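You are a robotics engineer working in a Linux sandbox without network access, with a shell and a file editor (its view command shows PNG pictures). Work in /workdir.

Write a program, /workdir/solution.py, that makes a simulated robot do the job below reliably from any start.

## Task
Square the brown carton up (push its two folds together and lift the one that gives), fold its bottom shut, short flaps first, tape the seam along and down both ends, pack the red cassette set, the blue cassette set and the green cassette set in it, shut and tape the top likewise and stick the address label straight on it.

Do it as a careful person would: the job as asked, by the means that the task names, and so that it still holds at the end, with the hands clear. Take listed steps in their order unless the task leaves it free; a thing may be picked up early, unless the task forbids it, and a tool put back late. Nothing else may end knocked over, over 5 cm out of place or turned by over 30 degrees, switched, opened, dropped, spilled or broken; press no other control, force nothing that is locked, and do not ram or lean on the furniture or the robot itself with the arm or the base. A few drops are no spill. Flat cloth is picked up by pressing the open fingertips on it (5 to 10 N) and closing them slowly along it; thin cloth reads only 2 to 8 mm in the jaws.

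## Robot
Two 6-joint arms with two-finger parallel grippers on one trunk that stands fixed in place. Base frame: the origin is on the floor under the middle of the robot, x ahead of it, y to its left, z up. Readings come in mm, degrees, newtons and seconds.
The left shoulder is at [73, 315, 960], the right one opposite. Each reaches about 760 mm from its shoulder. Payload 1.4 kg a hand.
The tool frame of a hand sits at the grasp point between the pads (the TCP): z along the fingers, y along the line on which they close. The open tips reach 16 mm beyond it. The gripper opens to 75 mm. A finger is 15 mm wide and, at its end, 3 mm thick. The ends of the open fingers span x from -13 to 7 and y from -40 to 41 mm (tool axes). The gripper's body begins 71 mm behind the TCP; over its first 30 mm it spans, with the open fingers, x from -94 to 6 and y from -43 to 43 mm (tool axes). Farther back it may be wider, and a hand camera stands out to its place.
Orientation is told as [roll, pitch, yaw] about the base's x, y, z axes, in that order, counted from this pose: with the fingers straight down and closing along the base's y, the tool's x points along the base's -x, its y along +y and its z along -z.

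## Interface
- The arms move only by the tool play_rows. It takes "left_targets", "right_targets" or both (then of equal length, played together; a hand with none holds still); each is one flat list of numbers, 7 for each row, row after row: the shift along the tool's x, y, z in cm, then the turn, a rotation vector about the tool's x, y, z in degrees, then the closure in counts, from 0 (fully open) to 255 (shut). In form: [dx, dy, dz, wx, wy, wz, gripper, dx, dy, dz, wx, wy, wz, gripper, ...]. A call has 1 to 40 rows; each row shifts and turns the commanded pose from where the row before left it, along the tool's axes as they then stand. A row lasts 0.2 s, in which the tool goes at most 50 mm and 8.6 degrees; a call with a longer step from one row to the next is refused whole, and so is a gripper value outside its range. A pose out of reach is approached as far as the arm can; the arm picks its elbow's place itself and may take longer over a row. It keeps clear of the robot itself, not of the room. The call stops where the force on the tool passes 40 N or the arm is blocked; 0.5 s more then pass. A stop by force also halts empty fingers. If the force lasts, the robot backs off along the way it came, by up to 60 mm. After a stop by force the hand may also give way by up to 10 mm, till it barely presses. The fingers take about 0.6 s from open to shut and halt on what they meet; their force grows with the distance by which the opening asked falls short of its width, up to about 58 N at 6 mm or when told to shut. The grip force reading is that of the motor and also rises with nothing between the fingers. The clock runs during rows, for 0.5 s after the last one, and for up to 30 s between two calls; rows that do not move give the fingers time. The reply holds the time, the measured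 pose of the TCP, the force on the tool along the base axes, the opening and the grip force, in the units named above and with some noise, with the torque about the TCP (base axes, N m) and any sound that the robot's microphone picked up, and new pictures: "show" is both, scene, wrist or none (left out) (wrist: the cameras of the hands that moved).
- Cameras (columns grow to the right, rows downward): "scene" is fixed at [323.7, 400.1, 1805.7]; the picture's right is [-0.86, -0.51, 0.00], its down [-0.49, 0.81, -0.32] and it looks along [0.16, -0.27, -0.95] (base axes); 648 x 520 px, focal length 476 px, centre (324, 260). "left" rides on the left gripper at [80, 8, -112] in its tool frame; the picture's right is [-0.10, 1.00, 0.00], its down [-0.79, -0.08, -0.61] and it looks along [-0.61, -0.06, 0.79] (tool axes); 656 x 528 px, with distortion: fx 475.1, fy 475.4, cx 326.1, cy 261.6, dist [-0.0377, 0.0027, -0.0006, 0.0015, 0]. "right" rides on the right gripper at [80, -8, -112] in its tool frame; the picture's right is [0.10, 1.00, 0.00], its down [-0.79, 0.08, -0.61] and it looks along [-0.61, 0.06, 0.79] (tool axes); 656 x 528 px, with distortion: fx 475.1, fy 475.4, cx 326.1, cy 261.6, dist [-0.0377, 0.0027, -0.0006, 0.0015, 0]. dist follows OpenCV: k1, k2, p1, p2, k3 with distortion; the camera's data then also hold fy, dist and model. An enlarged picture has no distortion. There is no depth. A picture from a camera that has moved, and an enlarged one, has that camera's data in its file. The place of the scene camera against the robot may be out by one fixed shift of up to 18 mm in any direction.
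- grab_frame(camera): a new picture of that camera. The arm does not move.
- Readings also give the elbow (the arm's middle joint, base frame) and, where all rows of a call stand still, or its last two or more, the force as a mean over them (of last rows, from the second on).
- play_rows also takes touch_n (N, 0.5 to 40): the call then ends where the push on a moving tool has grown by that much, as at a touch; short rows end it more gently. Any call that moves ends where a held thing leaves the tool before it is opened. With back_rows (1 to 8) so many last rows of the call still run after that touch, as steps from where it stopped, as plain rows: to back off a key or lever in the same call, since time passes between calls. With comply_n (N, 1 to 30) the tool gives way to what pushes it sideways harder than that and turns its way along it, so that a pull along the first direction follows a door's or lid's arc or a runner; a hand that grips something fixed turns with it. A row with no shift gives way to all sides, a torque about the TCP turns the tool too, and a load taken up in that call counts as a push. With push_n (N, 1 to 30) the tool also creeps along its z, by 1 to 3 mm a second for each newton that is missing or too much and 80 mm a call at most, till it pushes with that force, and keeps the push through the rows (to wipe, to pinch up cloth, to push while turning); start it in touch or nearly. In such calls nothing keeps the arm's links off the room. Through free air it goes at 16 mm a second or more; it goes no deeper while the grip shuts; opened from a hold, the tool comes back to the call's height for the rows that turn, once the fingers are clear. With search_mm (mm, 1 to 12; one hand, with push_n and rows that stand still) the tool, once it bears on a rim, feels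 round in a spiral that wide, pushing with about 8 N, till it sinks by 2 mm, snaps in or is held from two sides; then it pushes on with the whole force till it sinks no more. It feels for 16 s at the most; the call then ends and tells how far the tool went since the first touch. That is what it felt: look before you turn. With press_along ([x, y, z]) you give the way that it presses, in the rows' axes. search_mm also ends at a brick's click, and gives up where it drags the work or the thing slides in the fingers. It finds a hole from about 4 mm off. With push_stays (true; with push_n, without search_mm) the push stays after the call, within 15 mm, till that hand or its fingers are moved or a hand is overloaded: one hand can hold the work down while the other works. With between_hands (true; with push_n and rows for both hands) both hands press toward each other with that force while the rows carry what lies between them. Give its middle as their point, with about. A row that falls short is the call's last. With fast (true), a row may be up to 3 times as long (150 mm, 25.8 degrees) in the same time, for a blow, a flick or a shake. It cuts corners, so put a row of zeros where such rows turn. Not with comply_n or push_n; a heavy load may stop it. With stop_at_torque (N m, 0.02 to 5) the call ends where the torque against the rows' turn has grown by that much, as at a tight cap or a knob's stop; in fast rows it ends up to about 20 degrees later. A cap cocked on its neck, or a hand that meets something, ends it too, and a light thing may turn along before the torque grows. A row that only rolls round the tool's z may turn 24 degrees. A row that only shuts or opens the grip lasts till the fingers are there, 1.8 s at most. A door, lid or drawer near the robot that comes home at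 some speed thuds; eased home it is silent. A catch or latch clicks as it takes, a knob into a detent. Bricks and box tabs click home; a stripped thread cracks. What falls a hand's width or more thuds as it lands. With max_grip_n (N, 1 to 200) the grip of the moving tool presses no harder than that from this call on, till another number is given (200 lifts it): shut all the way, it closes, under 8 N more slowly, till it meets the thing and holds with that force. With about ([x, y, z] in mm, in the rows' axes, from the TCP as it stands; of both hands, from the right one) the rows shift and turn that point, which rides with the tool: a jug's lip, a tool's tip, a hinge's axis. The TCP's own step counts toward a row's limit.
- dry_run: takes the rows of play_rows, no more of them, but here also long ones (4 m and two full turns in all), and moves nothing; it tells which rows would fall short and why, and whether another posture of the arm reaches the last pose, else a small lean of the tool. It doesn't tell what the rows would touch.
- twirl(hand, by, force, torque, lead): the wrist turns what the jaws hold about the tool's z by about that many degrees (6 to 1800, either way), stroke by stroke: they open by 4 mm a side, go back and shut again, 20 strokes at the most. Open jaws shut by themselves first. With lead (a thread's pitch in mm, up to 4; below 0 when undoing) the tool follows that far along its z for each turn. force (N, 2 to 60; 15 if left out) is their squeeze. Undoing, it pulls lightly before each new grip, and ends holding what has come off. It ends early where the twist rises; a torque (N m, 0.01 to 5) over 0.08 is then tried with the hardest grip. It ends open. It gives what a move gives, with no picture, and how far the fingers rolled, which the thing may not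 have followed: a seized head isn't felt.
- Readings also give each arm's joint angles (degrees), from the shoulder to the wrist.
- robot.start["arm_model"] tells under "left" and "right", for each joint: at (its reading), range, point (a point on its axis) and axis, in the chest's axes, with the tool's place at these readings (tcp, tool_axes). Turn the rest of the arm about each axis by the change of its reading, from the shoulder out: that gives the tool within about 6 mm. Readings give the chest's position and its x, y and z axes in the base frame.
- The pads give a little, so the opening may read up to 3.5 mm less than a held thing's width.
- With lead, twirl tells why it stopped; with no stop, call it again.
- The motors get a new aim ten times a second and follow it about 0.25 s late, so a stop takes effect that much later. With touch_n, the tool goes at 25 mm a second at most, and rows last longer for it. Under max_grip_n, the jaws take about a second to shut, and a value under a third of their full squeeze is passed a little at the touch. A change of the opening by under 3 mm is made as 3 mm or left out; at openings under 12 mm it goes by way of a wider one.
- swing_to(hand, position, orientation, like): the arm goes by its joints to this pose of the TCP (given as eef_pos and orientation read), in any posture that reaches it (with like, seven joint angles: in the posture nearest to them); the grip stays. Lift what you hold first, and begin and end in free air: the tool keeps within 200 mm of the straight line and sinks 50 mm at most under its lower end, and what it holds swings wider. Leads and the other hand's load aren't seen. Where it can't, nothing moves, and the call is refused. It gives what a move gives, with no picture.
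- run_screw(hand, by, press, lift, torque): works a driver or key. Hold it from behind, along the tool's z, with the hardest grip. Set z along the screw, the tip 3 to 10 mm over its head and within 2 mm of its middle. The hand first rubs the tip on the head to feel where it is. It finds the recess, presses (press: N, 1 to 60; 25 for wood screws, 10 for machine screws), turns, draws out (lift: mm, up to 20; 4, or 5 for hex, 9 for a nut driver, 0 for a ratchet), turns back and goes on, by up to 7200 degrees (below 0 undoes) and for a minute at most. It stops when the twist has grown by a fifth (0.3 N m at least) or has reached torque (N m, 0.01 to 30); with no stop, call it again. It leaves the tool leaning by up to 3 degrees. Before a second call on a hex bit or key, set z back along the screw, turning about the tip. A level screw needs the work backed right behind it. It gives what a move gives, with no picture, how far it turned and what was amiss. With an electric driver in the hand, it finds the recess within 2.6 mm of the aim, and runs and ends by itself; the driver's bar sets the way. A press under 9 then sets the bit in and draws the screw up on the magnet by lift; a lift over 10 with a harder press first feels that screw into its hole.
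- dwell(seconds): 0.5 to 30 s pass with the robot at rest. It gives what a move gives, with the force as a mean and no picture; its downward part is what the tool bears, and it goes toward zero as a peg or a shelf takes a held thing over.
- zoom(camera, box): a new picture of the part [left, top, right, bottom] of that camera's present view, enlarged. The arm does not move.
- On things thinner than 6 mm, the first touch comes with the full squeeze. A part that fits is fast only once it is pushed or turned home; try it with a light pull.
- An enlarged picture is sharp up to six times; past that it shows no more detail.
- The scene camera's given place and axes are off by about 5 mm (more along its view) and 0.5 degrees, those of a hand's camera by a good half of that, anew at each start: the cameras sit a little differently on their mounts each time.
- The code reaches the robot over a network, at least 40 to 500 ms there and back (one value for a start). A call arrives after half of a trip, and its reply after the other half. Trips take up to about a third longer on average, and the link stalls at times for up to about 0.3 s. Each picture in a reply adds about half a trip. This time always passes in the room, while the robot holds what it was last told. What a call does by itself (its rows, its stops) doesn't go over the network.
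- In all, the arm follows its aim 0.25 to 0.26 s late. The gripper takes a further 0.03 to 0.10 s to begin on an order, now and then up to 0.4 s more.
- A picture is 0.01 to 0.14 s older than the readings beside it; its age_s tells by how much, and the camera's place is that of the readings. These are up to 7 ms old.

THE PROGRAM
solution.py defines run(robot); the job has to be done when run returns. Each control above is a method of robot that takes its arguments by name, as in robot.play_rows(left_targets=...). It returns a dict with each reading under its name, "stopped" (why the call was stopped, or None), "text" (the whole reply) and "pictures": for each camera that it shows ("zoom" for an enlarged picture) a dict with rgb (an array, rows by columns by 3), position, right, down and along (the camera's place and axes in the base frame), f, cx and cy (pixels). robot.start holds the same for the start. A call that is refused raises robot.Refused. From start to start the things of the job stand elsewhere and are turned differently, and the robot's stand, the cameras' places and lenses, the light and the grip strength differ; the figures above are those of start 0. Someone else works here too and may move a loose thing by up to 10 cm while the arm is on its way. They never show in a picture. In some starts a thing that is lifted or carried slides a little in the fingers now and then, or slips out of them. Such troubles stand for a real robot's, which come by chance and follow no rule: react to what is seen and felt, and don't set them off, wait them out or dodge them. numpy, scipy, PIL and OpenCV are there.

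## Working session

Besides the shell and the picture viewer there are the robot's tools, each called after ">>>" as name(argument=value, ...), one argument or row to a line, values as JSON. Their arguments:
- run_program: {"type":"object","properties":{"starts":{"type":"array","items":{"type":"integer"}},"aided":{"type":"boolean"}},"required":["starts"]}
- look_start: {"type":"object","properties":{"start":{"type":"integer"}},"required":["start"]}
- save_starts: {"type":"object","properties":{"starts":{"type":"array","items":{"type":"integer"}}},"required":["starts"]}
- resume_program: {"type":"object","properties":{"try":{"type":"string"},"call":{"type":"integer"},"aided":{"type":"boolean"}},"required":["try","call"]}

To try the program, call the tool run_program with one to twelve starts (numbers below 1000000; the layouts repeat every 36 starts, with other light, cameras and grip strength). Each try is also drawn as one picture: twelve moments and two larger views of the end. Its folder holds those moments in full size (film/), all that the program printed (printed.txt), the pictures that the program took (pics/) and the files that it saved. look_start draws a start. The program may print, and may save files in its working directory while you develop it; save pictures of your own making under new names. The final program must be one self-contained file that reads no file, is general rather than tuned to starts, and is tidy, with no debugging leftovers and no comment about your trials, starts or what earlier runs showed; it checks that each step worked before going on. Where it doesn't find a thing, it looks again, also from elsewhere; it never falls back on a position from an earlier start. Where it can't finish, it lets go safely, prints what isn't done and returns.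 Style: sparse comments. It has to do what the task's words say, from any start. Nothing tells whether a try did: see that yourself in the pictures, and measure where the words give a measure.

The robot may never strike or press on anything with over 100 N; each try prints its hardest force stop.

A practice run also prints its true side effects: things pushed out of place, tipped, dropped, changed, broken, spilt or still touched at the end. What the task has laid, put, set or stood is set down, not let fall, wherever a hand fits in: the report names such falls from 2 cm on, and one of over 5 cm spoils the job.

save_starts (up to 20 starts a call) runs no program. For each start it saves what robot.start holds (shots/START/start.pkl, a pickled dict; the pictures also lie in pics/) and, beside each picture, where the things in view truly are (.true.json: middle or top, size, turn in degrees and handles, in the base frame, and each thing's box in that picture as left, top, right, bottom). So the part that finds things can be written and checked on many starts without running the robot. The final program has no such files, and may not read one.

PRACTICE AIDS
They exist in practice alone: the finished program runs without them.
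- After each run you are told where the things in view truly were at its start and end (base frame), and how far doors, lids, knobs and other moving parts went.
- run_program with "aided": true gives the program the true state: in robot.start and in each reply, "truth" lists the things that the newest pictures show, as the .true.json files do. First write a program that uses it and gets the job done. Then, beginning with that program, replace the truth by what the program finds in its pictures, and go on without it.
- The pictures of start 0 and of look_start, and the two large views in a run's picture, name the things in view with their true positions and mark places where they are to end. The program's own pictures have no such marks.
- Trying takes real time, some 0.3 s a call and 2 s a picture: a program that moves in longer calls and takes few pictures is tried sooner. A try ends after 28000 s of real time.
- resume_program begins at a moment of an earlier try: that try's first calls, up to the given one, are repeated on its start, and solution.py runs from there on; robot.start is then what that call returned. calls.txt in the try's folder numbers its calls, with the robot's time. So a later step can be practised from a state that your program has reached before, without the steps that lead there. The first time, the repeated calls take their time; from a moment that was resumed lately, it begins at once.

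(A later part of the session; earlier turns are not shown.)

```bash
cd /workdir && cat src/flat.py
```

```text
PARTING, LEDGE = np.arange(2, 28, 2.5), 98.0


def flat_point(pose, along, across, height=0.0):
    """A point by its distance from the flat carton's left fold, from the middle of its walls and from the table."""
    local = np.stack(np.broadcast_arrays(np.subtract(along, 100), across, height), -1)
    return vec(*pose[:2], TABLE) + local @ rot(Z, pose[2]).T


def flat_pose(box):
    return vec(*(box.wall((1, -1))[0][:2]), bearing(box.axes[:, 0]))


def lower_tip(R):
    """The end of the lower finger of an open hand."""
    return vec(0, -40.5 * np.sign(R[2, 1]), 16)


def parting_plan(a, pose, blocks):
    """The left hand on the lowest flap's ledge and the right hand raising the right fold a little: score and paths."""
    yaw, angles = pose[2], PARTING
    tips = flat_point(pose, 200 + 135 * cos(angles) + 4.7 * sin(angles), -15, 135 * sin(angles) - 4.7 * cos(angles))
    azimuth, roll = np.array(list(itertools.product((-30, -15, -45, 0), (70, -90))), float).T
    Rs = repeated(hand(yaw + 180 + azimuth, 45, roll), len(angles))
    ends = np.r_[flat_point(pose, 365, -15, (6, 40)), tips[-1:]] - Rs[:, :3] @ TIP
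    score = a.score('right', ends, Rs[:, :3], 0, blocks[1:], blocks[:1], other=False)
    plans = {'right': (np.minimum(score, 10) - np.abs(azimuth + 30) / 20 - (roll < 0), tips - Rs @ TIP, Rs)}
    Rs = repeated(hands([yaw + 90], (50, 46), [90]), len(angles))
    ps = flat_point(pose, LEDGE, np.linspace(-135, -110, len(angles)), 4) - Rs @ lower_tip(Rs[0, 0])
    plans['left'] = np.minimum(a.score('left', ps, Rs, 75, blocks[1:], blocks[:1], other=False), (10, 9)), ps, Rs
    return a.pair(plans, (75, 0))


def pushing_plan(a, pose, shear, blocks):
    """A fingertip against each fold while the right one rises, till the walls are well past square."""
    u, angles = heading(pose[2]), np.r_[np.linspace(min(shear, 50), 60, 13), np.arange(65, 123, 5)]
    late = np.clip((angles - 60) / 30, 0, 1)
    radius = 140 - 15 * late
    tips = {'left': flat_point(pose, np.full(len(angles), -6), 0, 4),
            'right': flat_point(pose, 208 + radius * cos(angles), 0, radius * sin(angles) + np.maximum(14 * late - 10, 6 - radius * sin(angles)))}
    leans = {'left': np.interp(angles, (45, 120), (18, 58)), 'right': np.interp(angles, (75, 120), (0, -25))}
    tilt, roll = np.array(list(itertools.product((0, -10, -20, -30, -40, 10), (90, -90))), float).T[..., None]
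    plans = {}
    for side in SIDES:
        Rs = rot(u, -tilt * np.interp(angles, (10, 100), (0.6, 1))) @ hand(pose[2], leans[side], roll)
        ps = tips[side] - Rs @ TIP
        plans[side] = a.score(side, ps[:, ::4], Rs[:, ::4], 0, blocks[1:], blocks[:1], other=False) - np.abs(tilt[:, 0]) / 10, ps, Rs
    return *a.pair(plans), angles


def flat_block(pose, spare=0.0):
    """The flat carton, with room beyond its left fold for the walls to lean over."""
    return Block(flat_point(pose, 170 - spare / 2, 0, 40), pose[2], (345 + spare, 245, 80))


def opening_tests(b):
    a, fixed = b.a, b.blocks('carton', *ORDER)
    return (lambda pose: min(gap(outline(flat_block(pose, 85)), fixed[1:]) - 5,
                             inside(b.table, flat_point(pose, (0, 115, 340), (-100, -145, -100))).min()) / 2,
            lambda pose: parting_plan(a, pose, fixed)[0], lambda pose: pushing_plan(a, pose, 12, fixed)[0],
            lambda pose: standing_plan(a, lying(*pose, 65), b.spot, fixed)[0])


def opening_place(b):
    """The pose at which the flat carton is best opened and stood up."""
    now, sets = flat_pose(b.box), np.array([outline(b.things[c]) for c in ORDER])
    poses = [now] + [vec(x, y, yaw) for x in range(420, 541, 20) for y in range(-90, 301, 25) for yaw in (-90, -82, -98, -75, -105, -60)]
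    cost = lambda p: (norm(p[:2] - (465, 70)) / 60 + abs(p[2] + 90) / 15 + (p is not now) * (2 + norm(p - now) / 150)
                      + (gap(sets, [flat_block(p, 170)]) < 0).sum() * (0.7 + max(0, p[1] + 520 - b.table[1]) / 30))
    pose, score = first_good(sorted(poses, key=cost), opening_tests(b), 7)
    note('opening', pose, score)
    return pose


def slide_track(b, goal, blocks):
    """Poses along which the flat carton can slide to the goal."""
    now, random = flat_pose(b.box), np.random.default_rng(0)
    goal = vec(*goal[:2], now[2] + wrap(goal[2] - now[2]))
    rim = outline(Block((70, 0, TABLE + 10), 0, (340, 240, 0)), 25)[:, :3]

    def clear(poses):
        points = np.pad(poses[:, None, :2], ((0, 0), (0, 0), (0, 1))) + rim @ np.swapaxes(rot(Z, poses[:, 2]), 1, 2)
        return np.minimum(gap(np.pad(points, ((0, 0), (0, 0), (0, 1))), blocks), inside(b.table, points.mean(1), (100, 150)))

    ends, options = clear(np.array([now, goal])), []
    for attempt in range(300):
        between = now + (goal - now) * random.uniform(0.2, 0.8, 3) + random.normal(0, (40, 70, 8)) if attempt else (now + goal) / 2
        legs = [np.linspace(p, q, int(max(norm(q[:2] - p[:2]) / 12, abs(q[2] - p[2]) / 3)) + 2) for p, q in ((now, between), (between, goal))]
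        track = np.concatenate([legs[0], legs[1][1:]])
        need = np.minimum(22, (ends + 1.5 * np.abs(np.arange(len(track))[:, None] - (0, len(track) - 1))).min(1))
        options.append((len(track) + 5 * max(0, (need - clear(track)).max() - 1), attempt, track))
    return min(options)[2]


def slide(b, track):
    """Presses on the flat carton with both hands and moves it along the track."""
    a, plans, turn, height = b.a, {}, -track[len(track) // 2, 2], WIDTH * sin(b.box.shear)
    for side in SIDES:
        Rs = repeated(hands(range(-90, 91, 30), (8, 25, 42), range(-90, 91, 45)), len(track))
        points = [np.clip(170 * heading(turn - 90 * SIGN[side] + d), (-140, -95, 0), (140, 95, 0)) * f for d in (0, -30, 30) for f in (1, 0.7)]
        tips = np.array([[flat_point(pose, 170 + x, y, 11) for pose in track] for x, y, _ in points])
        ps, Rs = (tips[:, None] - Rs @ TIP).reshape(-1, len(track), 3), np.tile(Rs, (len(points), 1, 1, 1))
        checked = np.linspace(0, len(track) - 1, 4).astype(int)[[0, 0, 1, 2, 3]]
        score = np.minimum(a.score(side, ps[:, checked] + np.outer((20 + height, 0, 0, 0, 0), Z), Rs[:, checked], 0, b.blocks('carton'), other=False), 7)
        on_table = np.repeat(inside(b.table, tips).min(1) > 20, len(ps) // len(points))
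        plans[side] = score - 20 * ~on_table - 4 * Rs[:, 0, 2, 2] + np.repeat(norm(points) / 60, len(ps) // len(points)), ps, Rs
    score, plans = a.pair(plans, count=60)
    note('slide', score, track[0], track[-1])
    a.travel_both({s: (ps[0] + Z * (20 + height), Rs[0]) for s, (ps, Rs) in plans.items()}, (0, 0), b.blocks())
    if b.box_moved():
        return
    paths = {}
    for side, (ps, Rs) in plans.items():
        a.shift(side, -Z * (8 + height), speed=15)
        touch = a.feel(side, -Z, 30)
        drop = Z * (touch - ps[0] - Rs[0] @ TIP)[2] if touch is not None else 0
        paths[side] = [braced(side, p + drop, R, -Z * 8) for p, R in zip(ps, Rs)]
        a.move(side, *paths[side][0], speed=5)
    a.play({s: path + [(path[-1][0] + 7 * unit(path[-1][0] - path[-2][0]), path[-1][1])] for s, path in paths.items()})
    a.play({s: glide(a.aim[s], (ps[-1] + Z * 45, Rs[-1]), 12) for s, (ps, Rs) in plans.items()})
    b.set_box(lying(*track[-1], b.box.shear))


def see_lying(b, *shears):
    """Finds the lying carton again; its walls may stand at any of these angles."""
    pose, others = flat_pose(b.box), b.solids('carton')

    def find(views):
        fitted = lambda guesses: best_fit(lambda k: lying(*k).plates(), guesses, (10, 10, 4, 5), views, 'card', others, 10, least=0.72)
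        found, guesses = fitted([(*pose, shear) for shear in shears]), []
        for shear in shears if found is None else ():
            for x, y, yaw in locate([(plan_of(views, 'card', 10 + 70 * sin(shear), others), (200 + 140 * cos(shear), 240))], count=1):
                yaw = pose[2] + wrap(yaw - pose[2], 180)
                guesses.append((*(vec(x, y, 0) - 70 * cos(shear) * heading(yaw))[:2], yaw, shear))
        return fitted(guesses) if guesses else found

    found = b.search('carton', find, b.box.middle)
    b.set_box(lying(*found[:3], max(found[3], 2)))
    spy(b, 'seen')


def bring_carton(b):
    """Clears the cassette sets away and slides the flat carton to where it can be opened."""
    a, fixed = b.a, b.blocks('carton', *ORDER)
    for _ in range(7):
        glance(b)
        now = flat_pose(b.box)
        off = norm((now - b.opening)[:2]) + 2 * abs(wrap(now[2] - b.opening[2]))
        stays = off < 8 or first_good([now], opening_tests(b), 9)[1] > off / 25 - 0.5
        track = [now] if stays else slide_track(b, b.opening, fixed[1:])
        blocks = [flat_block(track[-1], 85)] + [flat_block(pose) for pose in track] + [Block(b.spot.middle, yaw, (380, 158, 9)) for yaw in (0, 45, 90, 135)]
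        taken = floor_taken(blocks, [parting_plan(a, track[-1], fixed)[1], pushing_plan(a, track[-1], 12, fixed)[1]])
        note('bring', now, b.opening, stays, len(track))
        cleared = clear_away(b, taken, turning_floor(b, b.spot))
        if not stays:
            slide(b, track[np.abs(track[:, 2] - track[0, 2]) <= 62])
        elif not cleared:
            return
        see_lying(b, b.box.shear, 2)
    raise Trouble('the carton does not get to where it can be opened')


def touch_table(a, side, at=TIP):
    """Lowers a fingertip onto the table; returns the height at which it reads there."""
    a.shift(side, -Z * (a.point(side, at)[2] - TABLE - 15), speed=15)
    touch = a.feel(side, -Z, 32, 4, at)
    if touch is None:
        raise Trouble('the table is not where it was seen')
    a.move(side, touch + Z * 7 - a.aim[side][1] @ at, speed=6)
    return touch[2] - TABLE


def find_ledge(a, pose, R):
    """Slides a left fingertip in over the lowest flap, which stands out a little, and sets it down there."""
    at = lower_tip(R)
    level, height = touch_table(a, 'left', at), 5.3
    for attempt in range(5):
        for across in (-135, -123, -117, -111 + 2 * attempt):
            tip = flat_point(pose, LEDGE, across, level + height)
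            a.move('left', tip - R @ at + a.lag('left', at) * (across > -130), speed=5)
            a.settle('left', tip, at, 0.7, Z)
        tip = a.feel('left', -Z, 15, 3, at)
        landing = 0 if tip is None else tip[2] - TABLE - level
        note('ledge', level, height, landing, (a.point('left', at) - flat_point(pose, LEDGE, 0)) @ rot(Z, pose[2]))
        if 1.5 < landing < 5.5:
            return tip
        height += 1.2 * np.sign(3.5 - landing)
        a.shift('left', -R[:, 2] * 16, speed=6)
    return None


def part_layers(b):
    """Flat, the folds take more push than these arms have: holds the lowest flap down and raises the right fold a little."""
    a, pose = b.a, flat_pose(b.box)
    score, plans = parting_plan(a, pose, b.blocks('carton'))
    lean, (ps, Rs), u = plans['left'][1][0], plans['right'], heading(pose[2])
    note('part', score, Rs[0][:, 2], lean[:, 2])
    at = lower_tip(lean)
    a.travel_both({'left': (flat_point(pose, LEDGE, -135, 35) - lean @ at, lean), 'right': (flat_point(pose, 365, -15, 35) - Rs[0] @ TIP, Rs[0])},
                  (75, 0), b.blocks())
    if b.box_moved():
        return False
    for side in SIDES:
        a.level(side)
    level, tip = touch_table(a, 'right'), find_ledge(a, pose, lean)
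    if tip is not None:
        a.move('left', *braced('left', tip + Z * 2 - lean @ at, lean, -Z * 11, at), speed=3)
        low = flat_point(pose, 352, -15, level + 1)
        a.move('right', low - Rs[0] @ TIP, speed=6)
        a.settle('right', low)
        trim = a.lag('right') + Z * level
        path = [braced('right', p + trim, R, -4 * (u * cos(angle) + Z * sin(angle))) for p, R, angle in zip(ps, Rs, PARTING)]
        a.move('right', *path[0], speed=5)
        note('under', level, (a.point('right') - flat_point(pose, 0, 0)) @ rot(Z, pose[2]), (a.point('left', at) - flat_point(pose, LEDGE, 0)) @ rot(Z, pose[2]))
        a.play({'right': path + path[-1:] * 10})
        spy(b, 'lifted')
        a.play({'right': path[:4:-1] + [(ps[5] + trim + u * 25, Rs[0])]})
        a.move('left', tip + Z * 3 - heading(pose[2] + 90) * 4 - lean @ at, lean, speed=4)
        a.shift('left', Z * 4 - heading(pose[2] + 90) * 14, speed=6)
    a.play({s: glide(a.aim[s], (a.aim[s][0] - a.aim[s][1][:, 2] * 50, a.aim[s][1])) for s in SIDES})
    return tip is not None


def push_folds(b):
    """Pushes the two folds together and lifts the right one as it gives."""
    a, pose = b.a, flat_pose(b.box)
    score, plans, angles = pushing_plan(a, pose, b.box.shear, b.blocks('carton'))
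    note('push', score, [Rs[0][:, 2] for _, Rs in plans.values()])
    inward = {s: heading(pose[2]) * -SIGN[s] for s in SIDES}
    a.travel_both({s: (ps[0] - inward[s] * 22 + Z * 30, Rs[0]) for s, (ps, Rs) in plans.items()}, (0, 0), b.blocks())
    if b.box_moved():
        return False
    a.level('left')
    lift = {'left': Z * (touch_table(a, 'left') - 4), 'right': Z * 3}
    a.play({s: glide(a.aim[s], (ps[0] - inward[s] * 15 + lift[s], Rs[0]), 8) for s, (ps, Rs) in plans.items()})
    pushes = np.minimum(11, 3.6 / sin(np.minimum(angles, 90)))
    paths = {s: [braced(s, p + lift[s], R, inward[s] * f - Z * 2 * (s == 'left')) for p, R, f in zip(ps, Rs, pushes)] for s, (ps, Rs) in plans.items()}
    a.play({s: glide(a.aim[s], path[0], 4) for s, path in paths.items()})
    a.play({s: path[:1] * 2 + path + path[-1:] * 10 for s, path in paths.items()})
    spy(b, 'over')
    ps, Rs = plans['right']
    a.play({'right': list(zip(ps, Rs))[:10:-2] + [(ps[10] + Z * 50 - inward['right'] * 20, Rs[10])]})
    a.shift('left', Z * 30 - inward['left'] * 30)
    return True


def make_room(b):
    see_lying(b, 2)
    bring_carton(b)


def open_carton(b):
    """Opens the flat carton into a tube that lies on its front wall."""
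    parted = False
    for _ in range(9):
        bring_carton(b)
        pose, before = flat_pose(b.box), b.box.shear
        if before < 9 and not parted:
            parted = part_layers(b)
            see_lying(b, 6, 14)
            continue
        if push_folds(b):
            b.things['carton'], parted = Block(flat_point(pose, 130, 0, 75), pose[2], (280, 250, 150)), False
            see_lying(b, 60, 45, 25, before)
        else:
            see_lying(b, before)
        if b.box.shear > 48:
            return
    raise Trouble('the carton does not open')
```

```bash
cd /workdir && cat src/turn.py src/pack.py src/dbg.py fake.py an.py
```

```text
PADDLES = {'left': 48, 'right': 0}


def lowest(box):
    """How far the carton's middle lies over its lowest point."""
    body = box.body()
    return np.abs(body.axes[2]) @ body.size / 2 + (box.middle - body.middle)[2] - 1


def carrying_plan(a, box, goal, pitch, blocks):
    """An open and a shut hand on the long walls raise the carton's near side by pitch and set it down at goal (x, y, yaw).

    The open hand turns the carton and the shut one is its pivot. The fingers stay nearly level, or their tips would slide.
    Returns the score, each hand's path, the carton's turns along it and the carton at its end."""
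    across, t = box.axes[:, 1], np.r_[0, np.linspace(0, 1, 25), 1]
    on, checked = np.clip(1.3 * t - 0.15, 0, 1), np.r_[0, 1:26:3, 26]
    yaws = rot(Z, wrap(goal[2] + 90 - bearing(across)) * on)
    turns = yaws @ rot(across, pitch * on)
    middles = box.middle + np.outer(on, vec(*goal[:2], 0) - box.middle)
    middles[:, 2] = TABLE + vec(*(lowest(box.but(axes=R @ box.axes)) for R in turns))
    middles[:, 2] += np.minimum(16 if pitch else 8, 110 * np.minimum(t, 1 - t))
    touched = middles + turns @ box.axes[:, 2] * (24 if middles[-1, 2] < TABLE + 70 else 8)
    slabs = Block(middles[checked, None], turns[checked] @ box.axes, (LENGTH + 8, WIDTH + 8, 250))
    ahead, spans, plans = np.cross(across, Z), WIDTH / 2 + np.r_[28, np.full(25, 5), 28], {}
    for side in SIDES:
        inward, pivot = across * SIGN[side], not PADDLES[side]
        grid = itertools.product((45, 55, 65, 72, 77, 84), range(-90, 271, 45 if pivot else 15), range(0, 360, 30 if pivot else 180))
        lean, rise, roll = np.array(list(grid), float).T
        Rs = (yaws if pivot else turns) @ (rot(across, -rise) @ rot(ahead * SIGN[side], lean) @ frame(-Z, ahead) @ rot(Z, roll))[:, None]
        Rs = Rs[(Rs[..., 2, 2].min(1) > -0.23) & (Rs[:, -1, 2, 2] < 0.05)]
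        ps = touched - turns @ inward * spans[:, None] - Rs @ TIP
        plans[side] = a.score(side, ps[:, checked], Rs[:, checked], PADDLES[side], blocks, [slabs], other=False), ps, Rs
    return *a.pair(plans, PADDLES.values(), 15), turns, box.but(middle=middles[-1], axes=turns[-1] @ box.axes)


def carry_box(b, plan, squeeze=8):
    """Carries the carton between both hands as planned and finds it again."""
    a, (score, plans, turns, end), start = b.a, plan, b.box
    if score < -1:
        raise Trouble('the carton cannot be reached from both sides')
    note('carry', score, start.middle, end.middle, [Rs[0][:, 2] for _, Rs in plans.values()])
    inward = {s: turns @ start.axes[:, 1] * SIGN[s] for s in SIDES}
    a.travel_both({s: (ps[0], Rs[0]) for s, (ps, Rs) in plans.items()}, PADDLES.values(), parts(b))
    if b.box_moved():
        b.see_box((12, 6, 0.5, 2))
        return
    free = {s: list(zip(*plan)) for s, plan in plans.items()}
    held = {s: [braced(s, *pose, n * squeeze) for pose, n in zip(free[s], inward[s])] for s in SIDES}
    span = lambda: norm(a.point('left') - a.point('right'))
    a.play({s: glide(*free[s][:2], steps=3) + glide(free[s][1], held[s][1], steps=5) for s in SIDES})
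    note('span', (a.point('left') - start.middle) @ start.axes, (a.point('right') - start.middle) @ start.axes)
    spy(b, 'squeezed')
    width, now = span(), 15
    if not a.play({s: path[2:16] for s, path in held.items()}) and span() > width - 5:
        note('span', width, span()); spy(b, 'half')
        a.play({s: path[16:-1] + [(path[-1][0] - Z * 3, path[-1][1]) for path in [path[:-1]] * 2] for s, path in held.items()})
        now = -2
    note('span', width, span()); spy(b, 'carried')
    a.play({s: glide(a.aim[s], free[s][now], steps=4) + glide(free[s][now], (free[s][now][0] - inward[s][now] * 23, free[s][now][1]), steps=3)
            for s in SIDES})
    b.set_box(end)
    b.see_box((10, 5, 0.5, 3), [start.but(middle=vec(*end.middle[:2], start.middle[2]))])


def place_of(box):
    return vec(*box.middle[:2], bearing(box.axes[:, 1]) - 90)


def hop(b, place):
    """Carries the standing carton to the place, or as far toward it as the hands manage in one go."""
    carry_box(b, best_carry(b, np.linspace(place, place_of(b.box), 6)[:5], 0))


def bring_box(b, spot, enough=lambda box: False):
    """Moves the standing carton to the spot, or only till it stands well enough."""
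    for _ in range(5):
        if at_spot(b.box, spot) or enough(b.box):
            return
        hop(b, place_of(spot))


def best_carry(b, goals, pitch, suits=lambda box: 9):
    """The plan to the first of the goals that the arms manage well and that suits what follows, else the best."""
    blocks = b.blocks('carton')

    def room(plan):
        yaw = place_of(plan[3])[2]
        rim = outline(Block((*plan[3].middle[:2], TABLE + 30), yaw, np.abs(rot(Z, -yaw) @ plan[3].axes) @ (LENGTH, WIDTH, DEPTH)))
        return min(plan[0], inside(b.table, rim).min() + 35, gap(rim, blocks[1:]) - 30)

    plan, score = first_good((carrying_plan(b.a, b.box, goal, pitch, blocks) for goal in goals), (room, lambda plan: suits(plan[3])), 3)
    note('best', score)
    return plan


def near(place):
    return np.add(place, sorted(itertools.product((0, -15, 15, 30), (0, -25, 25), (0, -7, 7)), key=lambda d: norm(d * vec(1, 0.7, 3))))


def upside_down(x, y, yaw):
    """The carton on its open top flaps, with the top as the end being worked on."""
    return Carton((x, y, TABLE + 119), rot(Z, yaw) * (-1, 1, -1), under=[90] * 4)


def quarter_turns(b, start, place):
    blocks = b.blocks('carton', *ORDER)
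    first = carrying_plan(b.a, start, place, 90, blocks)
    return first, carrying_plan(b.a, first[3], place, 90, blocks)


def turning_place(b):
    """Where the carton is best turned over and packed."""
    places = sorted(((x, y, round(y / 9) + turn) for x in (435, 415, 455, 475) for y in range(-20, 221, 30) for turn in (3, -4, 10)),
                    key=lambda p: norm(vec(p[0] - 440, (p[1] - 30) / 2, (p[2] - p[1] / 9 - 3) * 3)))
    packable = lambda p: packing_score(b.a, Carton((*p[:2], TABLE + 50), p[2], under=[90] * 4), b.blocks('carton', *ORDER)) + 2
    on_table = lambda p: inside(b.table, outline(Block((*p[:2], TABLE), p[2], (LENGTH, WIDTH, 0)))).min() / 2 + 5
    place, score = first_good(places, (on_table, packable, lambda p: min(plan[0] for plan in quarter_turns(b, upside_down(*p), p))), 5)
    note('turning', place, score)
    return vec(*place)


def turning_floor(b, start):
    """The cells of the table that turning the carton over takes."""
    ways = quarter_turns(b, upside_down(*place_of(start)), b.turning)
    return floor_taken([Block((*p[:2], TABLE), p[2], (270, 190, 9)) for p in np.linspace(place_of(start), b.turning, 4)], [plan[1] for plan in ways])


def turn_over(b):
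    """Turns the carton onto its taped bottom in two quarter turns."""
    a, blocks = b.a, b.blocks('carton', *ORDER)
    if b.box.under.min() < 90:
        glance(b)
        clear_away(b, turning_floor(b, b.box))
        b.set_box(Carton(b.box.middle, b.box.axes * (-1, 1, -1), 180 - b.box.shear, under=[90] * 4))
    turnable = lambda box: carrying_plan(a, box, place_of(box), 90, blocks)[0]
    for _ in range(8):
        up = b.box.axes[2, 2]
        if up > 0.5:
            return
        places = near(b.turning)[:12 if place_of(b.box)[2] > b.turning[2] - 25 else 1]
        plan = best_carry(b, places, 90, turnable if up < -0.5 else lambda end: packing_score(a, end, blocks) + 2)
        if plan[0] > 1 or norm(place_of(b.box) - b.turning) < 12:
            carry_box(b, plan)
        else:
            hop(b, b.turning)
    raise Trouble('the carton does not get turned over')
SLOTS, SHIFTS = (51, 0, -51), (-28, -18, 18, 28)


def slots(box, along):
    """A cassette set standing across the carton, either way round."""
    return either_way(cassette(*box.at(along, 0, 0)[:2], bearing(box.axes[:, 1]), 5))


def way_in(box, along):
    """Down between the flaps at the carton's near end, then over to the slot."""
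    back = box.axes[:, 0] * min(0, -45 - along)
    return np.array([back + Z * 178, back + Z * 130, back + Z * 85, Z * 80, Z * 45, Z * 12, Z * 0])


def packing_score(a, box, blocks):
    grips = cassette_grips(SHIFTS)
    return min(putting_scores(a, slots(box, along)[0], grips, way_in(box, along), blocks + box.plates()).max() for along in SLOTS)


def in_box(b, colour, views):
    """How many square millimetres of that colour the views show inside the carton."""
    within_walls = b.box.body(False).distance(GROUND + Z * 50) < -6
    return max(np.nansum(plan_of([view], colour, 76, b.box.plates())[within_walls]) * CELL ** 2 for view in views)


def pack(b):
    a = b.a
    packable = lambda box: packing_score(a, box, b.blocks('carton', *ORDER)) + 2
    for colour, along in list(zip(ORDER, SLOTS))[len(b.packed):]:
        if packable(b.box) < 2.5:
            carry_box(b, best_carry(b, near(b.turning + (-15, 25, 0)), 0, packable))
        a.park('right', b.blocks())
        for _ in range(3):
            if move_cassette(b, colour, slots(b.box, along), way_in(b.box, along), b.blocks('carton', *ORDER) + b.box.plates(), cassette_grips(SHIFTS)):
                break
            clear_away(b, floor_taken([Block(b.box.middle, b.box.axes, (280, 230, 9))]), also=[colour])
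        else:
            raise Trouble(f'the {colour} cassette set is out of reach')
        del b.things[colour]
        b.packed.append(colour)
        b.see_box((6, 3, 0.5, 3))
        area = in_box(b, colour, [b.e.scene(b.box.middle), b.e.hand('left')])
        note('packed', colour, area, [(t['centre'], t['yaw'], t['tilt']) for t in thing('cassette set')])
        if area < 1000 and not FAKE:
            raise Trouble(f'the {colour} cassette set is not in the carton')
np.set_printoptions(precision=1,suppress=True,linewidth=200)
import pickle,copy,time,traceback
_log=open('log.txt','w')
def fmt(x):
    if isinstance(x,(float,np.floating)): return '%.1f'%x
    if isinstance(x,np.ndarray): return np.array2string(x,precision=2 if np.abs(x).max(initial=0)<1.01 else 1,suppress_small=True).replace('\n','')
    if isinstance(x,(list,tuple)): return '('+' '.join(map(fmt,x))+')'
    if isinstance(x,dict): return ' '.join(f'{k}={fmt(v)}' for k,v in x.items())
    return str(x)
def note(*a): print(*map(fmt,a),file=_log,flush=True)
FAKE=False; SUPPORT=[0]; _B=[None]; _T=[None]
class Tap:
    def __init__(s,r,n=0): s.r,s.n,s.truth,s.last=r,n,[],None; _T[0]=s
    def __getattr__(s,n):
        f=getattr(s.r,n)
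        if n in('start','Refused'): return f
        def g(**k):
            s.n+=1; r=f(**k)
            if r.get('pictures'): s.truth=r.get('truth',[])
            h=[l for l in r.get('text','').split('\n') if l.startswith('heard')]
            if h: note('   call',s.n,*h)
            return r
        return g
def ang(T):
    d={t['name'].replace('brown carton ',''):t['now'] for t in T if 'now' in t}
    w=[v if k[0] in 'lr' else 180-v for k,v in d.items() if 'wall' in k]
    f=' '.join(k[0].upper()+k.split()[1][0]+':%d'%round(v) for k,v in sorted(d.items(),key=lambda kv:kv[0].split()[1]+kv[0]) if 'flap' in k and abs(v)>=1)
    c={t['name'][13:]:t for t in T if t['name'].startswith('brown carton')}
    mid=[np.add(c[p]['centre'],c[q]['centre'])/2 for p,q in(('','back wall'),('left wall','right wall')) if p in c and q in c]
    return 'W',w[0] if w else None,f,mid[:1] or [t['centre'] for k,t in c.items() if k==''],[(t['yaw'],t['tilt']) for k,t in c.items() if k=='']
def spy(b,tag=''):
    a=b.a
    if FAKE: return
    if tag=='seen': note('  seen',b.box.middle,bearing(b.box.axes[:,0]),b.box.shear,b.box.folds,'|',*ang(_T[0].truth)); return
    if SPY: a.robot.zoom(camera='scene',box=_box(b,b.box.middle,520))
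    note('  #%d'%_T[0].n,tag,*(ang(_T[0].truth) if SPY else ()),*[(s[0],a.lag(s).round().astype(int).tolist(),a.force(s).round().astype(int).tolist(),a.opening(s)) for s in SIDES])
def gspy(b,grip,tag=''):
    if FAKE: return
    a=b.a; p,R=a.pose('right'); G=R@grip[1].T; p=p-G@grip[0]; box=b.box; loc=lambda p,m,A:((p-m)@A-vec(0,0,49.5)).round().astype(int).tolist(); out=[]
    if SPY:
        a.robot.zoom(camera='scene',box=_box(b,(box.middle+p)/2,600)); t=thing('red tape gun'); W=ang(_T[0].truth)
        if t and W[3] and W[4]:
            d=t[0]['tilt']-np.degrees(np.arccos(G[2,2])); GT=rot(np.cross(Z,G[:,2]),d)@G; yaw=bearing(box.axes[:,0]); yaw+=wrap(W[4][0][0]-yaw,180)
            out=['true',loc(np.array(t[0]['centre'])+GT@ROLLER,W[3][0],rot(Z,yaw)),'dtilt',d,W[2],W[3][0],W[4][0][0]]
    note('  #%d'%_T[0].n,tag,'roller',loc(p,box.middle,box.axes),*out,'F',(a.force('right')@box.axes).round(),(a.force('left')@box.axes).round(),a.opening('right'))
def _box(b,middle,size):
    w=b.e.whole; full=vec(*w.rgb.shape[1::-1]); half=full/2*np.clip(size*w.K[0,0]/norm(middle-w.p)/full[1],1/6,.99); c=np.clip(w.project(middle),half,full-half)
    return [int(v) for v in(*(c-half),*(c+half))]
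def thing(name): return [t for t in _T[0].truth if t['name']==name]
_view0=Eyes.view
def _view(self,source,picture):
    v=_view0(self,source,picture); v.truth=_T[0].truth; v.t=self.a.reply['time']; v.n=_T[0].n; v.cal=dict(FOOT),dict(ZERO),copy.deepcopy(self.error),dict(self.white)
    if not FAKE:
        with open('views.pkl','ab') as f: pickle.dump({k:(cv2.imencode('.jpg',x,[1,97])[1] if k=='rgb' else x) for k,x in vars(v).items() if k not in('masks','free')},f)
    return v
Eyes.view=_view
def enc(x):
    if isinstance(x,(Block,Carton,View)): return ('@',type(x).__name__,{k:v for k,v in vars(x).items() if k not in('masks','free','truth','cal')})
    if isinstance(x,dict): return {k:enc(v) for k,v in x.items()}
    return x
def dec(x):
    if isinstance(x,tuple) and len(x)==3 and isinstance(x[0],str) and x[0]=='@':
        o=object.__new__(globals()[x[1]]); vars(o).update(x[2]); return o
    if isinstance(x,dict): return {k:dec(v) for k,v in x.items()}
    return x
def save(b,name):
    if FAKE: return
    st=dict(b={k:v for k,v in vars(b).items() if k not in('a','e')},a={k:v for k,v in vars(b.a).items() if k not in('robot','reply')},
            e={k:v for k,v in vars(b.e).items() if k not in('a','robot')},FOOT=dict(FOOT),ZERO=dict(ZERO),reply={k:v for k,v in b.a.reply.items() if k!='pictures'},call=_T[0].n)
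    pickle.dump(enc(st),open(f'ck_{name}.pkl','wb')); note('== checkpoint',name,'call',_T[0].n,'t',b.a.reply['time'],'cpu',time.process_time())
def resumed(robot,path):
    st=dec(pickle.load(open(path,'rb'))); FOOT.update(st['FOOT']); ZERO.update(st['ZERO'])
    if FAKE: robot.put(st['reply'])
    b=object.__new__(Bench); b.a=object.__new__(Arms); b.e=object.__new__(Eyes)
    b.packed=[]; b.top_spot=st['b'].get('packing_spot'); vars(b).update(st['b']); vars(b.a).update(st['a']); vars(b.e).update(st['e'])
    b.a.robot=b.e.robot=Tap(robot,st['call']); b.a.reply=st['reply']; b.e.a=b.a; b.e.place(b.e.whole)
    return b
def run(robot):
    b=_B[0]=resumed(robot,FROM) if FROM else Bench(Tap(robot))
    try:
        for i,(name,step) in enumerate(STEPS):
            if FIRST_STEP<=i<=LAST_STEP:
                note('>>',i,name)
                if FAKE: step(b); continue
                trouble=attempt(b,step)
                for last in (False,False,True):
                    if trouble is None: break
                    attempt(b,let_go)
                    if last: note('GAVE UP',trouble); return
                    trouble=attempt(b,look_again,step)
                save(b,i)
        if 'extra' in globals(): extra(b); save(b,'x')
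        note('DONE')
    except Exception:
        note(traceback.format_exc()[-900:])
        if FAKE: raise
def lspy(b,tag=''):
    if FAKE: return
    a=b.a
    if SPY: a.robot.zoom(camera='scene',box=_box(b,a.point('right'),330))
    note('  #%d'%_T[0].n,tag,'tip',a.point('right'),[(t['centre'],t['yaw'],t['tilt']) for t in thing('address label')] if SPY else '',a.lag('right'),a.opening('right'))
# kinematic dry run of solution.py: fake.py START... (perception = truth)
import os,sys,pickle,copy,inspect,time
import numpy as np
L=pickle.load(open('/workdir/layouts.pkl','rb')); os.makedirs('/tmp/fk',exist_ok=True); os.chdir('/tmp/fk')
def one(st):
    g={}; exec(compile(open('/workdir/solution.py').read(),'/workdir/solution.py','exec'),g); g['FAKE']=True; g['_log']=open(f'/tmp/fk/{st}.txt','w')
    to_rpy=lambda R: g['Rot'].from_matrix(R@g['DOWN']).as_euler('xyz',degrees=True); vec=g['vec']; note=g['note']
    class Fake:
        class Refused(Exception): pass
        def __init__(s):
            s.r=pickle.load(open(f'/workdir/shots/{st}/start.pkl','rb')); s.pics=s.r['pictures']; s.r['stopped']=None; s.P={}; s.rows=0
            for k in g['SIDES']: s.set(k,*g['read_pose'](k,np.array([-40,-5,88,75,90,0.])))
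            s.start=s.r
        def put(s,r):
            s.r={**r,'pictures':s.pics}
            for k in g['SIDES']: s.set(k,np.array(r[k+'_eef_pos']),g['from_rpy'](r[k+'_orientation']))
        def set(s,k,p,R): s.P[k]=(p,R); s.r={**s.r,k+'_eef_pos':list(p),k+'_orientation':list(to_rpy(R))}
        def play_rows(s,**kw):
            names=' '.join(f.function for f in inspect.stack(0)[:9])
            for k in g['SIDES']:
                rows=kw.get(k+'_targets')
                if not rows: continue
                p,R=s.P[k]; worst=(99,)
                for i,r in enumerate(np.reshape(rows,(-1,7))):
                    if np.linalg.norm(r[:3])>5 or np.linalg.norm(r[3:6])>8.6: note('!!LONG',k,i,r)
                    p=p+R@r[:3]*10; R=R@g['from_rotvec'](r[3:6]); q=g['read_joints'](k,p,R); room=np.minimum(q-g['LIMITS'][:,0],g['LIMITS'][:,1]-q).min()
                    room=min(room,np.linalg.norm(g['read_pose'](k,q)[0]-p)*-1+50*(np.linalg.norm(g['read_pose'](k,q)[0]-p)<.5))
                    if room<worst[0]: worst=(room,i,p.round(),q.round())
                if worst[0]<1.5: note('!!REACH',names[16:70],k,worst)
                s.set(k,p,R); w=75*(1-r[6]/255)
                if abs(w-s.r.get('w'+k,-9))>1: s.r[k+'_opening']=max(w,36 if 'cassette' in names else 22 if 'gun' in names else 1.5)
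                s.r['w'+k]=w
            s.r={**s.r,'time':s.r['time']+.5+.2*len(rows or kw['left_targets'])/7}
            return s.r
        def zoom(s,**k): return {**s.r,'pictures':{'zoom':s.pics['scene']}}
        def __getattr__(s,n): return lambda **k: s.r
    def feel(s,side,way,far,step=5,at=g['TIP']):
        s.shift(side,way*far*.5); return s.point(side,at)
    g['Arms'].feel=feel
    g['fit']=lambda shape,guess,*a,**k:(np.array(guess,float),1.,500.)
    def view(s,src,pic):
        v=g['View'](s.a.robot.start['pictures']['scene'],src); v.reset(vec(150,145,130)); return v
    g['Eyes'].view=view
    if 'Roller' in g:
        g['Roller'].line_up=lambda *a:0; g['Roller'].miss=lambda *a:np.zeros(3); f0=g['Roller'].follow; g['Roller'].follow=lambda s,w:f0(s,w)+9
    g['Eyes'].place=lambda s,v:v
    def stock(b):
        l=L[st%36]; b.table=l['table']; b.things['leaflet']=g['easel'](l['leaf'][:2],l['leaf'][2],470)
        b.set_gun(vec(*l['gun'])); b.set_box(g['lying'](*l['flat'])); b.set_label(vec(*l['label']))
        b.things.update({c:g['cassette'](*p) for c,p in zip(g['ORDER'],l['cas'])})
    g['STEPS']=(('stock',stock),*g['STEPS'][1:]); g['glance']=lambda b:None
    g['find_gun']=lambda *a:g['_B'][0].gun; g['find_label']=lambda *a:g['_B'][0].label
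    t=time.time(); r=Fake()
    try: g['run'](r); end='ok'
    except Exception as e: end=repr(e)
    txt=open(f'/tmp/fk/{st}.txt').read()
    if len(sys.argv)==2: print(txt[-5000:])
    print(st,end,'%.0fs cpu %.0fs sim'%(time.time()-t,r.r['time']),txt.count('!!'),'!!',flush=True)
if __name__=='__main__':
    S=[int(x) for x in sys.argv[1:]] or range(36)
    if len(S)>1:
        import multiprocessing as mp
        with mp.Pool(2) as p: p.map(one,S,1)
    else: one(S[0])
import pickle,numpy as np,itertools
src=open('/workdir/solution.py').read().replace("open('log.txt','w')","__import__('sys').stdout")
exec(compile(src,'/workdir/solution.py','exec'),globals())
class R0: start=pickle.load(open('/workdir/shots/13/start.pkl','rb'))
a=Arms(R0); B=[TABLE_TOP,easel((658,-1),-98,470),Block((325,-416,777),-71,(122,144,76)),Block((538,-452,769),-99,(307,125,58))]
def why(side,ps,Rs,blocks,width=10,load=None,touched=()):
    q,room=inverse(side,ps,Rs); b=arm_balls(side,q,width,load)
    for i in range(len(ps)):
        d=np.array([k.distance(b[i,:,:3])-b[i,:,3] for k in list(blocks)+ROBOT_BODY]); d[len(blocks):,:4]=99; k,j=np.unravel_index(d.argmin(),d.shape)
        print('  ',side[0],i,ps[i].round().astype(int).tolist(),'q',q[i].round().astype(int).tolist(),'room',int(room[i]),'gap',int(d.min()),'block',k,'ball',j,'touched',int(gap(arm_balls(side,q[i],width,tips=False),touched)))
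LAY=pickle.load(open('/workdir/layouts.pkl','rb'))
def bench(st):
    l=LAY[st]; b=object.__new__(Bench); b.a=Arms(R0); b.things={}; b.packed=[]; b.table=l['table']; b.things['leaflet']=easel(l['leaf'][:2],l['leaf'][2],470)
    b.set_gun(vec(*l['gun'])); b.set_box(lying(*l['flat'])); b.set_label(vec(*l['label'])); b.things.update({c:cassette(*p) for c,p in zip(ORDER,l['cas'])})
    for s in SIDES: b.a.aim[s]=forward(s,vec(-40,-5,88,75,90,0))[:2]
    b.spot=Carton((485,-50,859),-40); return b
I=lambda v:np.round(v).astype(int).tolist()
__all__=[k for k in globals() if not k.startswith('__')]
```

```bash
cd /workdir && grep -n "TIP =" src/*.py; cat src/x12.py; for s in 27 30 12 28; do echo == $s; sed -n '/label grip/,$p' runs/078_start$s/log.txt | cut -c1-220; done; grep -h -A12 "label grip" runs/077_start1[34]/log.txt | cut -c1-220
```

```text
src/kin.py:18:TIP = np.array([0, 0, 16.0])
def best_label_grip(b, box):
    k=int(abs(b.label[1])/7)%4
    first=[(72,0),(77,15),(66,15),(72,15)][k]
    grips=[(*first,-1),(*first,1)]+sorted(itertools.product((66, 72, 77, 81), (0, -15, 15, -30, 30), (1, -1)), key=lambda g: g[0] + abs(g[1]) / 3)
    grip,score=first_good(grips,[lambda g:peeling_score(b,g)],5); note('label grip',grip,score); return grip,score
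def extra(b):
    b.a.park('left', b.blocks())
    held=peel_label(b)
    v=[b.e.hand('right'),b.e.scene(b.a.point('right'),330)]
    p,R=b.a.pose('right'); note('expected',p+R@held[0],np.degrees(np.arccos(abs((R@held[1])[2,2]))),b.a.opening('right'))
    label_in_hand(b,held,v)
== 27
label grip (81 0 -1) 5
label [ 265.9 -213.1 -104.8] [ 264.6 -212.3 -105.8] (((273.0 -213.0 815.0) -106.0))
  #118 open tip [ 237.9 -205.2  814.4] (((273.0 -213.0 815.0) -106.0 0)) [-0.1   0.17  0.15] 75.1
  #120 raised tip [ 256.8 -209.3  833.6] (((277.0 -214.0 828.0) -106.0 0)) [ 1.4 -1.5  1. ] 75.1
  #122 pinched tip [ 239.  -204.3  838.4] (((287.0 -217.0 834.0) -106.0 0)) [-9.8  1.7 -3.6] 0.7
  #124 peeled tip [ 277.7 -215.3  942.5] (((290.0 -219.0 900.0) -106.0 83)) [-0.3 -0.9  2.2] 0.3
expected [ 278.7 -124.8  913. ] 87.0 0.3
in hand None 60.0 None (((290.0 -129.0 921.0) -106.0 83))
== checkpoint x call 129 t 261.9 cpu 39.9
DONE
== 30
label grip (81 -15 -1) 5
label [ 265.6 -270.1  -93. ] [ 266.  -270.5  -93.1] (((278.0 -269.0 815.0) -93.0))
  #107 open tip [ 239.3 -271.5  815.8] (((278.0 -269.0 815.0) -93.0 0)) [-2.2  3.  -4.8] 74.7
  #109 raised tip [ 256.5 -271.3  831.2] (((282.0 -270.0 827.0) -93.0 0)) [ 1.7  1.6 -0.3] 75.1
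  #111 pinched tip [ 240.8 -267.7  833.6] (((293.0 -270.0 834.0) -92.0 0)) [-12.6  -0.3  -2.5] 0.4
  #113 peeled tip [ 280.  -272.1  941.8] (((296.0 -272.0 904.0) -93.0 83)) [-1.8  1.4 -0.7] 0.4
expected [ 281.6 -176.9  912.3] 87.0 0.4
in hand [-0.17 -0.03 -0.01  0.03  0.35 -0.02] 100.0 [ 281.5 -176.7  912.3] (((297.0 -181.0 926.0) -93.0 83))
== checkpoint x call 118 t 206.4 cpu 29.6
DONE
== 12
label grip (77 15 -1) 5
label [ 288.4 -372.   -99.3] [ 290.5 -369.8  -99.8] (((290.0 -374.0 815.0) -99.0))
  #105 open tip [ 264.1 -362.6  812.7] (((290.0 -374.0 815.0) -99.0 0)) [-1.2 -0.2  0.8] 74.9
  #107 raised tip [ 281.7 -366.4  831.8] (((294.0 -375.0 827.0) -99.0 0)) [ 3.4 -0.3  1.7] 74.9
  #109 pinched tip [ 265.  -364.   835.6] (((304.0 -376.0 834.0) -100.0 0)) [-9.   2.4 -4.5] 0.6
  #111 peeled tip [ 307.7 -369.8  939.9] (((313.0 -379.0 900.0) -100.0 79)) [-2.4 -0.3  1.2] 0.6
expected [ 308.9 -284.   913.5] 82.9 0.3
in hand None 60.0 None (((310.0 -288.0 921.0) -100.0 80))
== checkpoint x call 116 t 193.3 cpu 33.6
DONE
== 28
label grip (77 15 1) 5
label [ 277.5 -345.   -76.8] [ 277.  -345.8  -75.9] (((285.0 -341.0 815.0) -76.0))
  #107 open tip [ 250.2 -348.5  813.8] (((285.0 -341.0 815.0) -76.0 0)) [-2.  -5.6 -6.1] 75.1
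  #109 raised tip [ 269.3 -346.8  828.6] (((289.0 -340.0 826.0) -76.0 0)) [ 0.6 -1.8 -0.9] 75.1
  #111 pinched tip [ 252.8 -352.8  830.5] (((298.0 -338.0 833.0) -76.0 0)) [-11.4  -3.   -5.3] 0.7
  #113 peeled tip [ 289.9 -342.   935.3] (((303.0 -334.0 900.0) -76.0 79)) [-0.1 -1.5 -0. ] 0.3
expected [ 292.9 -253.9  909.7] 82.7 0.3
in hand [-1.7  1.5  3.6  0.6  4.8  2.4] 61.3 [ 296.1 -251.4  908.7] (((300.0 -243.0 922.0) -75.0 79))
== checkpoint x call 118 t 195.2 cpu 31.5
DONE
label grip (68 -45 1) -3.5
label grip (60 30 1) 6
best 3
carry 4.7 [ 471.1 -125.7  790. ] [462.5 -48.  789.2] ([-0.03 -0.98 -0.18] [ 0.53  0.82 -0.22])
moved? [ 0.39 -0.    0.88 -0.52] 80.0 1500
span [-0.7 72.2 19.5] [  0.1 -74.5  24.8]
  #762 squeezed W 87.7 Bb:90 Fb:90 Lb:90 Bt:90 Ft:90 Lt:90 Rt:90 ([ 482.  -123.5  790. ]) ((135.0 90)) (l (-13 -2 6) (4 5 -2) 47.9) (r (8 -2 2) (-6 -5 0) 0.0)
span 146.8 147.1
  #764 half W 87.7 Bb:90 Fb:90 Lb:90 Bt:90 Ft:90 Lt:90 Rt:90 ([474.5 -77.5 791. ]) ((160.0 89)) (l (-7 -5 11) (3 4 -3) 47.6) (r (2 5 9) (-3 -4 -2) 0.0)
span 146.8 146.6
  #766 carried W 87.7 Bb:90 Fb:90 Lb:90 Bt:90 Ft:90 Lt:90 Rt:90 ([471.5 -47.5 790. ]) ((173.0 90)) (l (-7 -5 4) (-2 7 2) 47.9) (r (5 7 2) (-2 -8 3) 0.0)
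  lift -0.2 (89.6 10.6)
  seen [461.  -51.7 789.2] -7.2 92.0 [90. 90. 90. 90.] | W 87.7 Bb:90 Fb:90 Rb:90 Bt:90 Ft:90 Lt:90 Rt:90 ([472. -47. 790.]) ((173.0 90))
best 3
--
label grip (60 15 1) 6
label [ 293.5 -429.2  -71.9] [ 292.3 -424.6  -71.5] (((305.0 -424.0 815.0) -71.0))
  #808 open tip [ 240.7 -440.9  809.5] (((305.0 -424.0 815.0) -71.0 0)) [-0.79 -0.43 -0.89] 31.8
STOP 1306.0 stopped in row 6 (right hand): the held thing left the tool; the commanded pose is now the measured one
TROUBLE Slipped('a thing keeps slipping out of the fingers') stick_label peel_label play
  lift 0.1 (91.3)
  seen [459.6 -32.1 789.2] 4.2 92.1 [91.5 94.8 93.4 95.9] | W 87.7 Bb:90 Fb:90 Lb:90 Bt:90 Ft:90 Lt:90 Rt:90 ([470.  -27.5 790. ]) ((-176.0 90))
label grip (60 15 1) 6
label grip (60 15 1) 6
label [ 292.3 -424.6  -71.5] [ 305.9 -419.3  -72.1] (((319.0 -418.0 815.0) -72.0))
label grip (60 15 1) 6
label [ 305.9 -419.3  -72.1] [ 306.2 -418.5  -72. ] (((319.0 -418.0 815.0) -72.0))
  #840 open tip [ 254.2 -435.5  810. ] (((319.0 -418.0 815.0) -72.0 0)) [-1.8  0.2 -0.8] 31.8
  #844 pinched tip [ 261.5 -432.6  818.6] (((320.0 -418.0 820.0) -72.0 0)) [ 4.1  1.6 -1.4] 10.5
  #846 peeled tip [ 319.5 -413.9  946.2] (((352.0 -408.0 902.0) -73.0 66)) [-1.7 -0.1  1. ] 0.3
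lay 8.0 [432.4 -62.3 937. ] [ 0.78  0.32 -0.54]
  lift -1.4 (72.2)
in hand None 60.0 None (((490.0 -53.0 899.0) -86.0 46))
lay 7.8 [432.1 -62.3 937. ] [ 0.78  0.31 -0.54]
  lift -2.1 (81.2)
in hand [ 2.3  0.4  2.6 -4.4  1.2 -0.1] 62.4 [476.4 -56.7 906. ] (((489.0 -53.0 898.0) -87.0 46))
  #867 hover tip [441.9 -57.4 923.3] (((488.0 -53.0 895.0) -85.0 43)) [-0.24  0.56  0.77] 0.3
  #869 down tip [425.4 -57.1 849.4] (((484.0 -53.0 849.0) -85.0 0)) [-3.  -1.2 -6.8] 0.3
--
label grip (60 0 -1) 6
label grip (60 0 -1) 6
resync right [-0.7  0.5 -0.5 -0.2 -0.1 -1.6]
label [ 454.1 -272.7 -101.8] [ 449.2 -268.5 -101.4] (((460.0 -263.0 815.0) -101.0))
  #727 open tip [ 395.5 -257.7  807.7] (((460.0 -263.0 815.0) -101.0 0)) [ 1.6 -0.9  0.7] 31.6
  #731 pinched tip [ 402.3 -261.3  814.1] (((460.0 -263.0 816.0) -101.0 0)) [ 8.4 -0.1  2.3] 10.1
  #733 peeled tip [ 464.2 -270.5  945.4] (((460.0 -264.0 815.0) -101.0 0)) [ 0.4 -1.7  1. ] 0.0
label grip (60 0 -1) 6
label [ 449.2 -268.5 -101.4] [ 449.5 -269.2 -101.1] (((460.0 -264.0 815.0) -101.0))
  #747 open tip [ 396.2 -258.5  808.2] (((460.0 -264.0 815.0) -101.0 0)) [ 0.2  1.8 -0.2] 32.0
  #751 pinched tip [ 403.9 -261.   814.7] (((460.0 -264.0 817.0) -101.0 0)) [6.1 1.7 1.3] 11.8
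  #753 peeled tip [ 464.3 -271.4  944.9] (((492.0 -269.0 901.0) -100.0 67)) [-0.3  1.4  1. ] 0.2
lay 8.0 [456.6 -46.4 938.2] [ 0.69 -0.46 -0.56]
  lift -3.1 (67.0 22.2 24.2)
in hand None 60.0 None (((502.0 -68.0 895.0) -123.0 46))
lay 8.0 [459.6 -48.2 938.2] [ 0.69 -0.46 -0.56]
  lift -2.9 (66.7 46.3 51.4)
in hand None 60.0 None (((506.0 -68.0 898.0) -123.0 46))
lay 8.0 [459.7 -48.2 938.2] [ 0.69 -0.46 -0.56]
  lift -1.1 (86.6)
```

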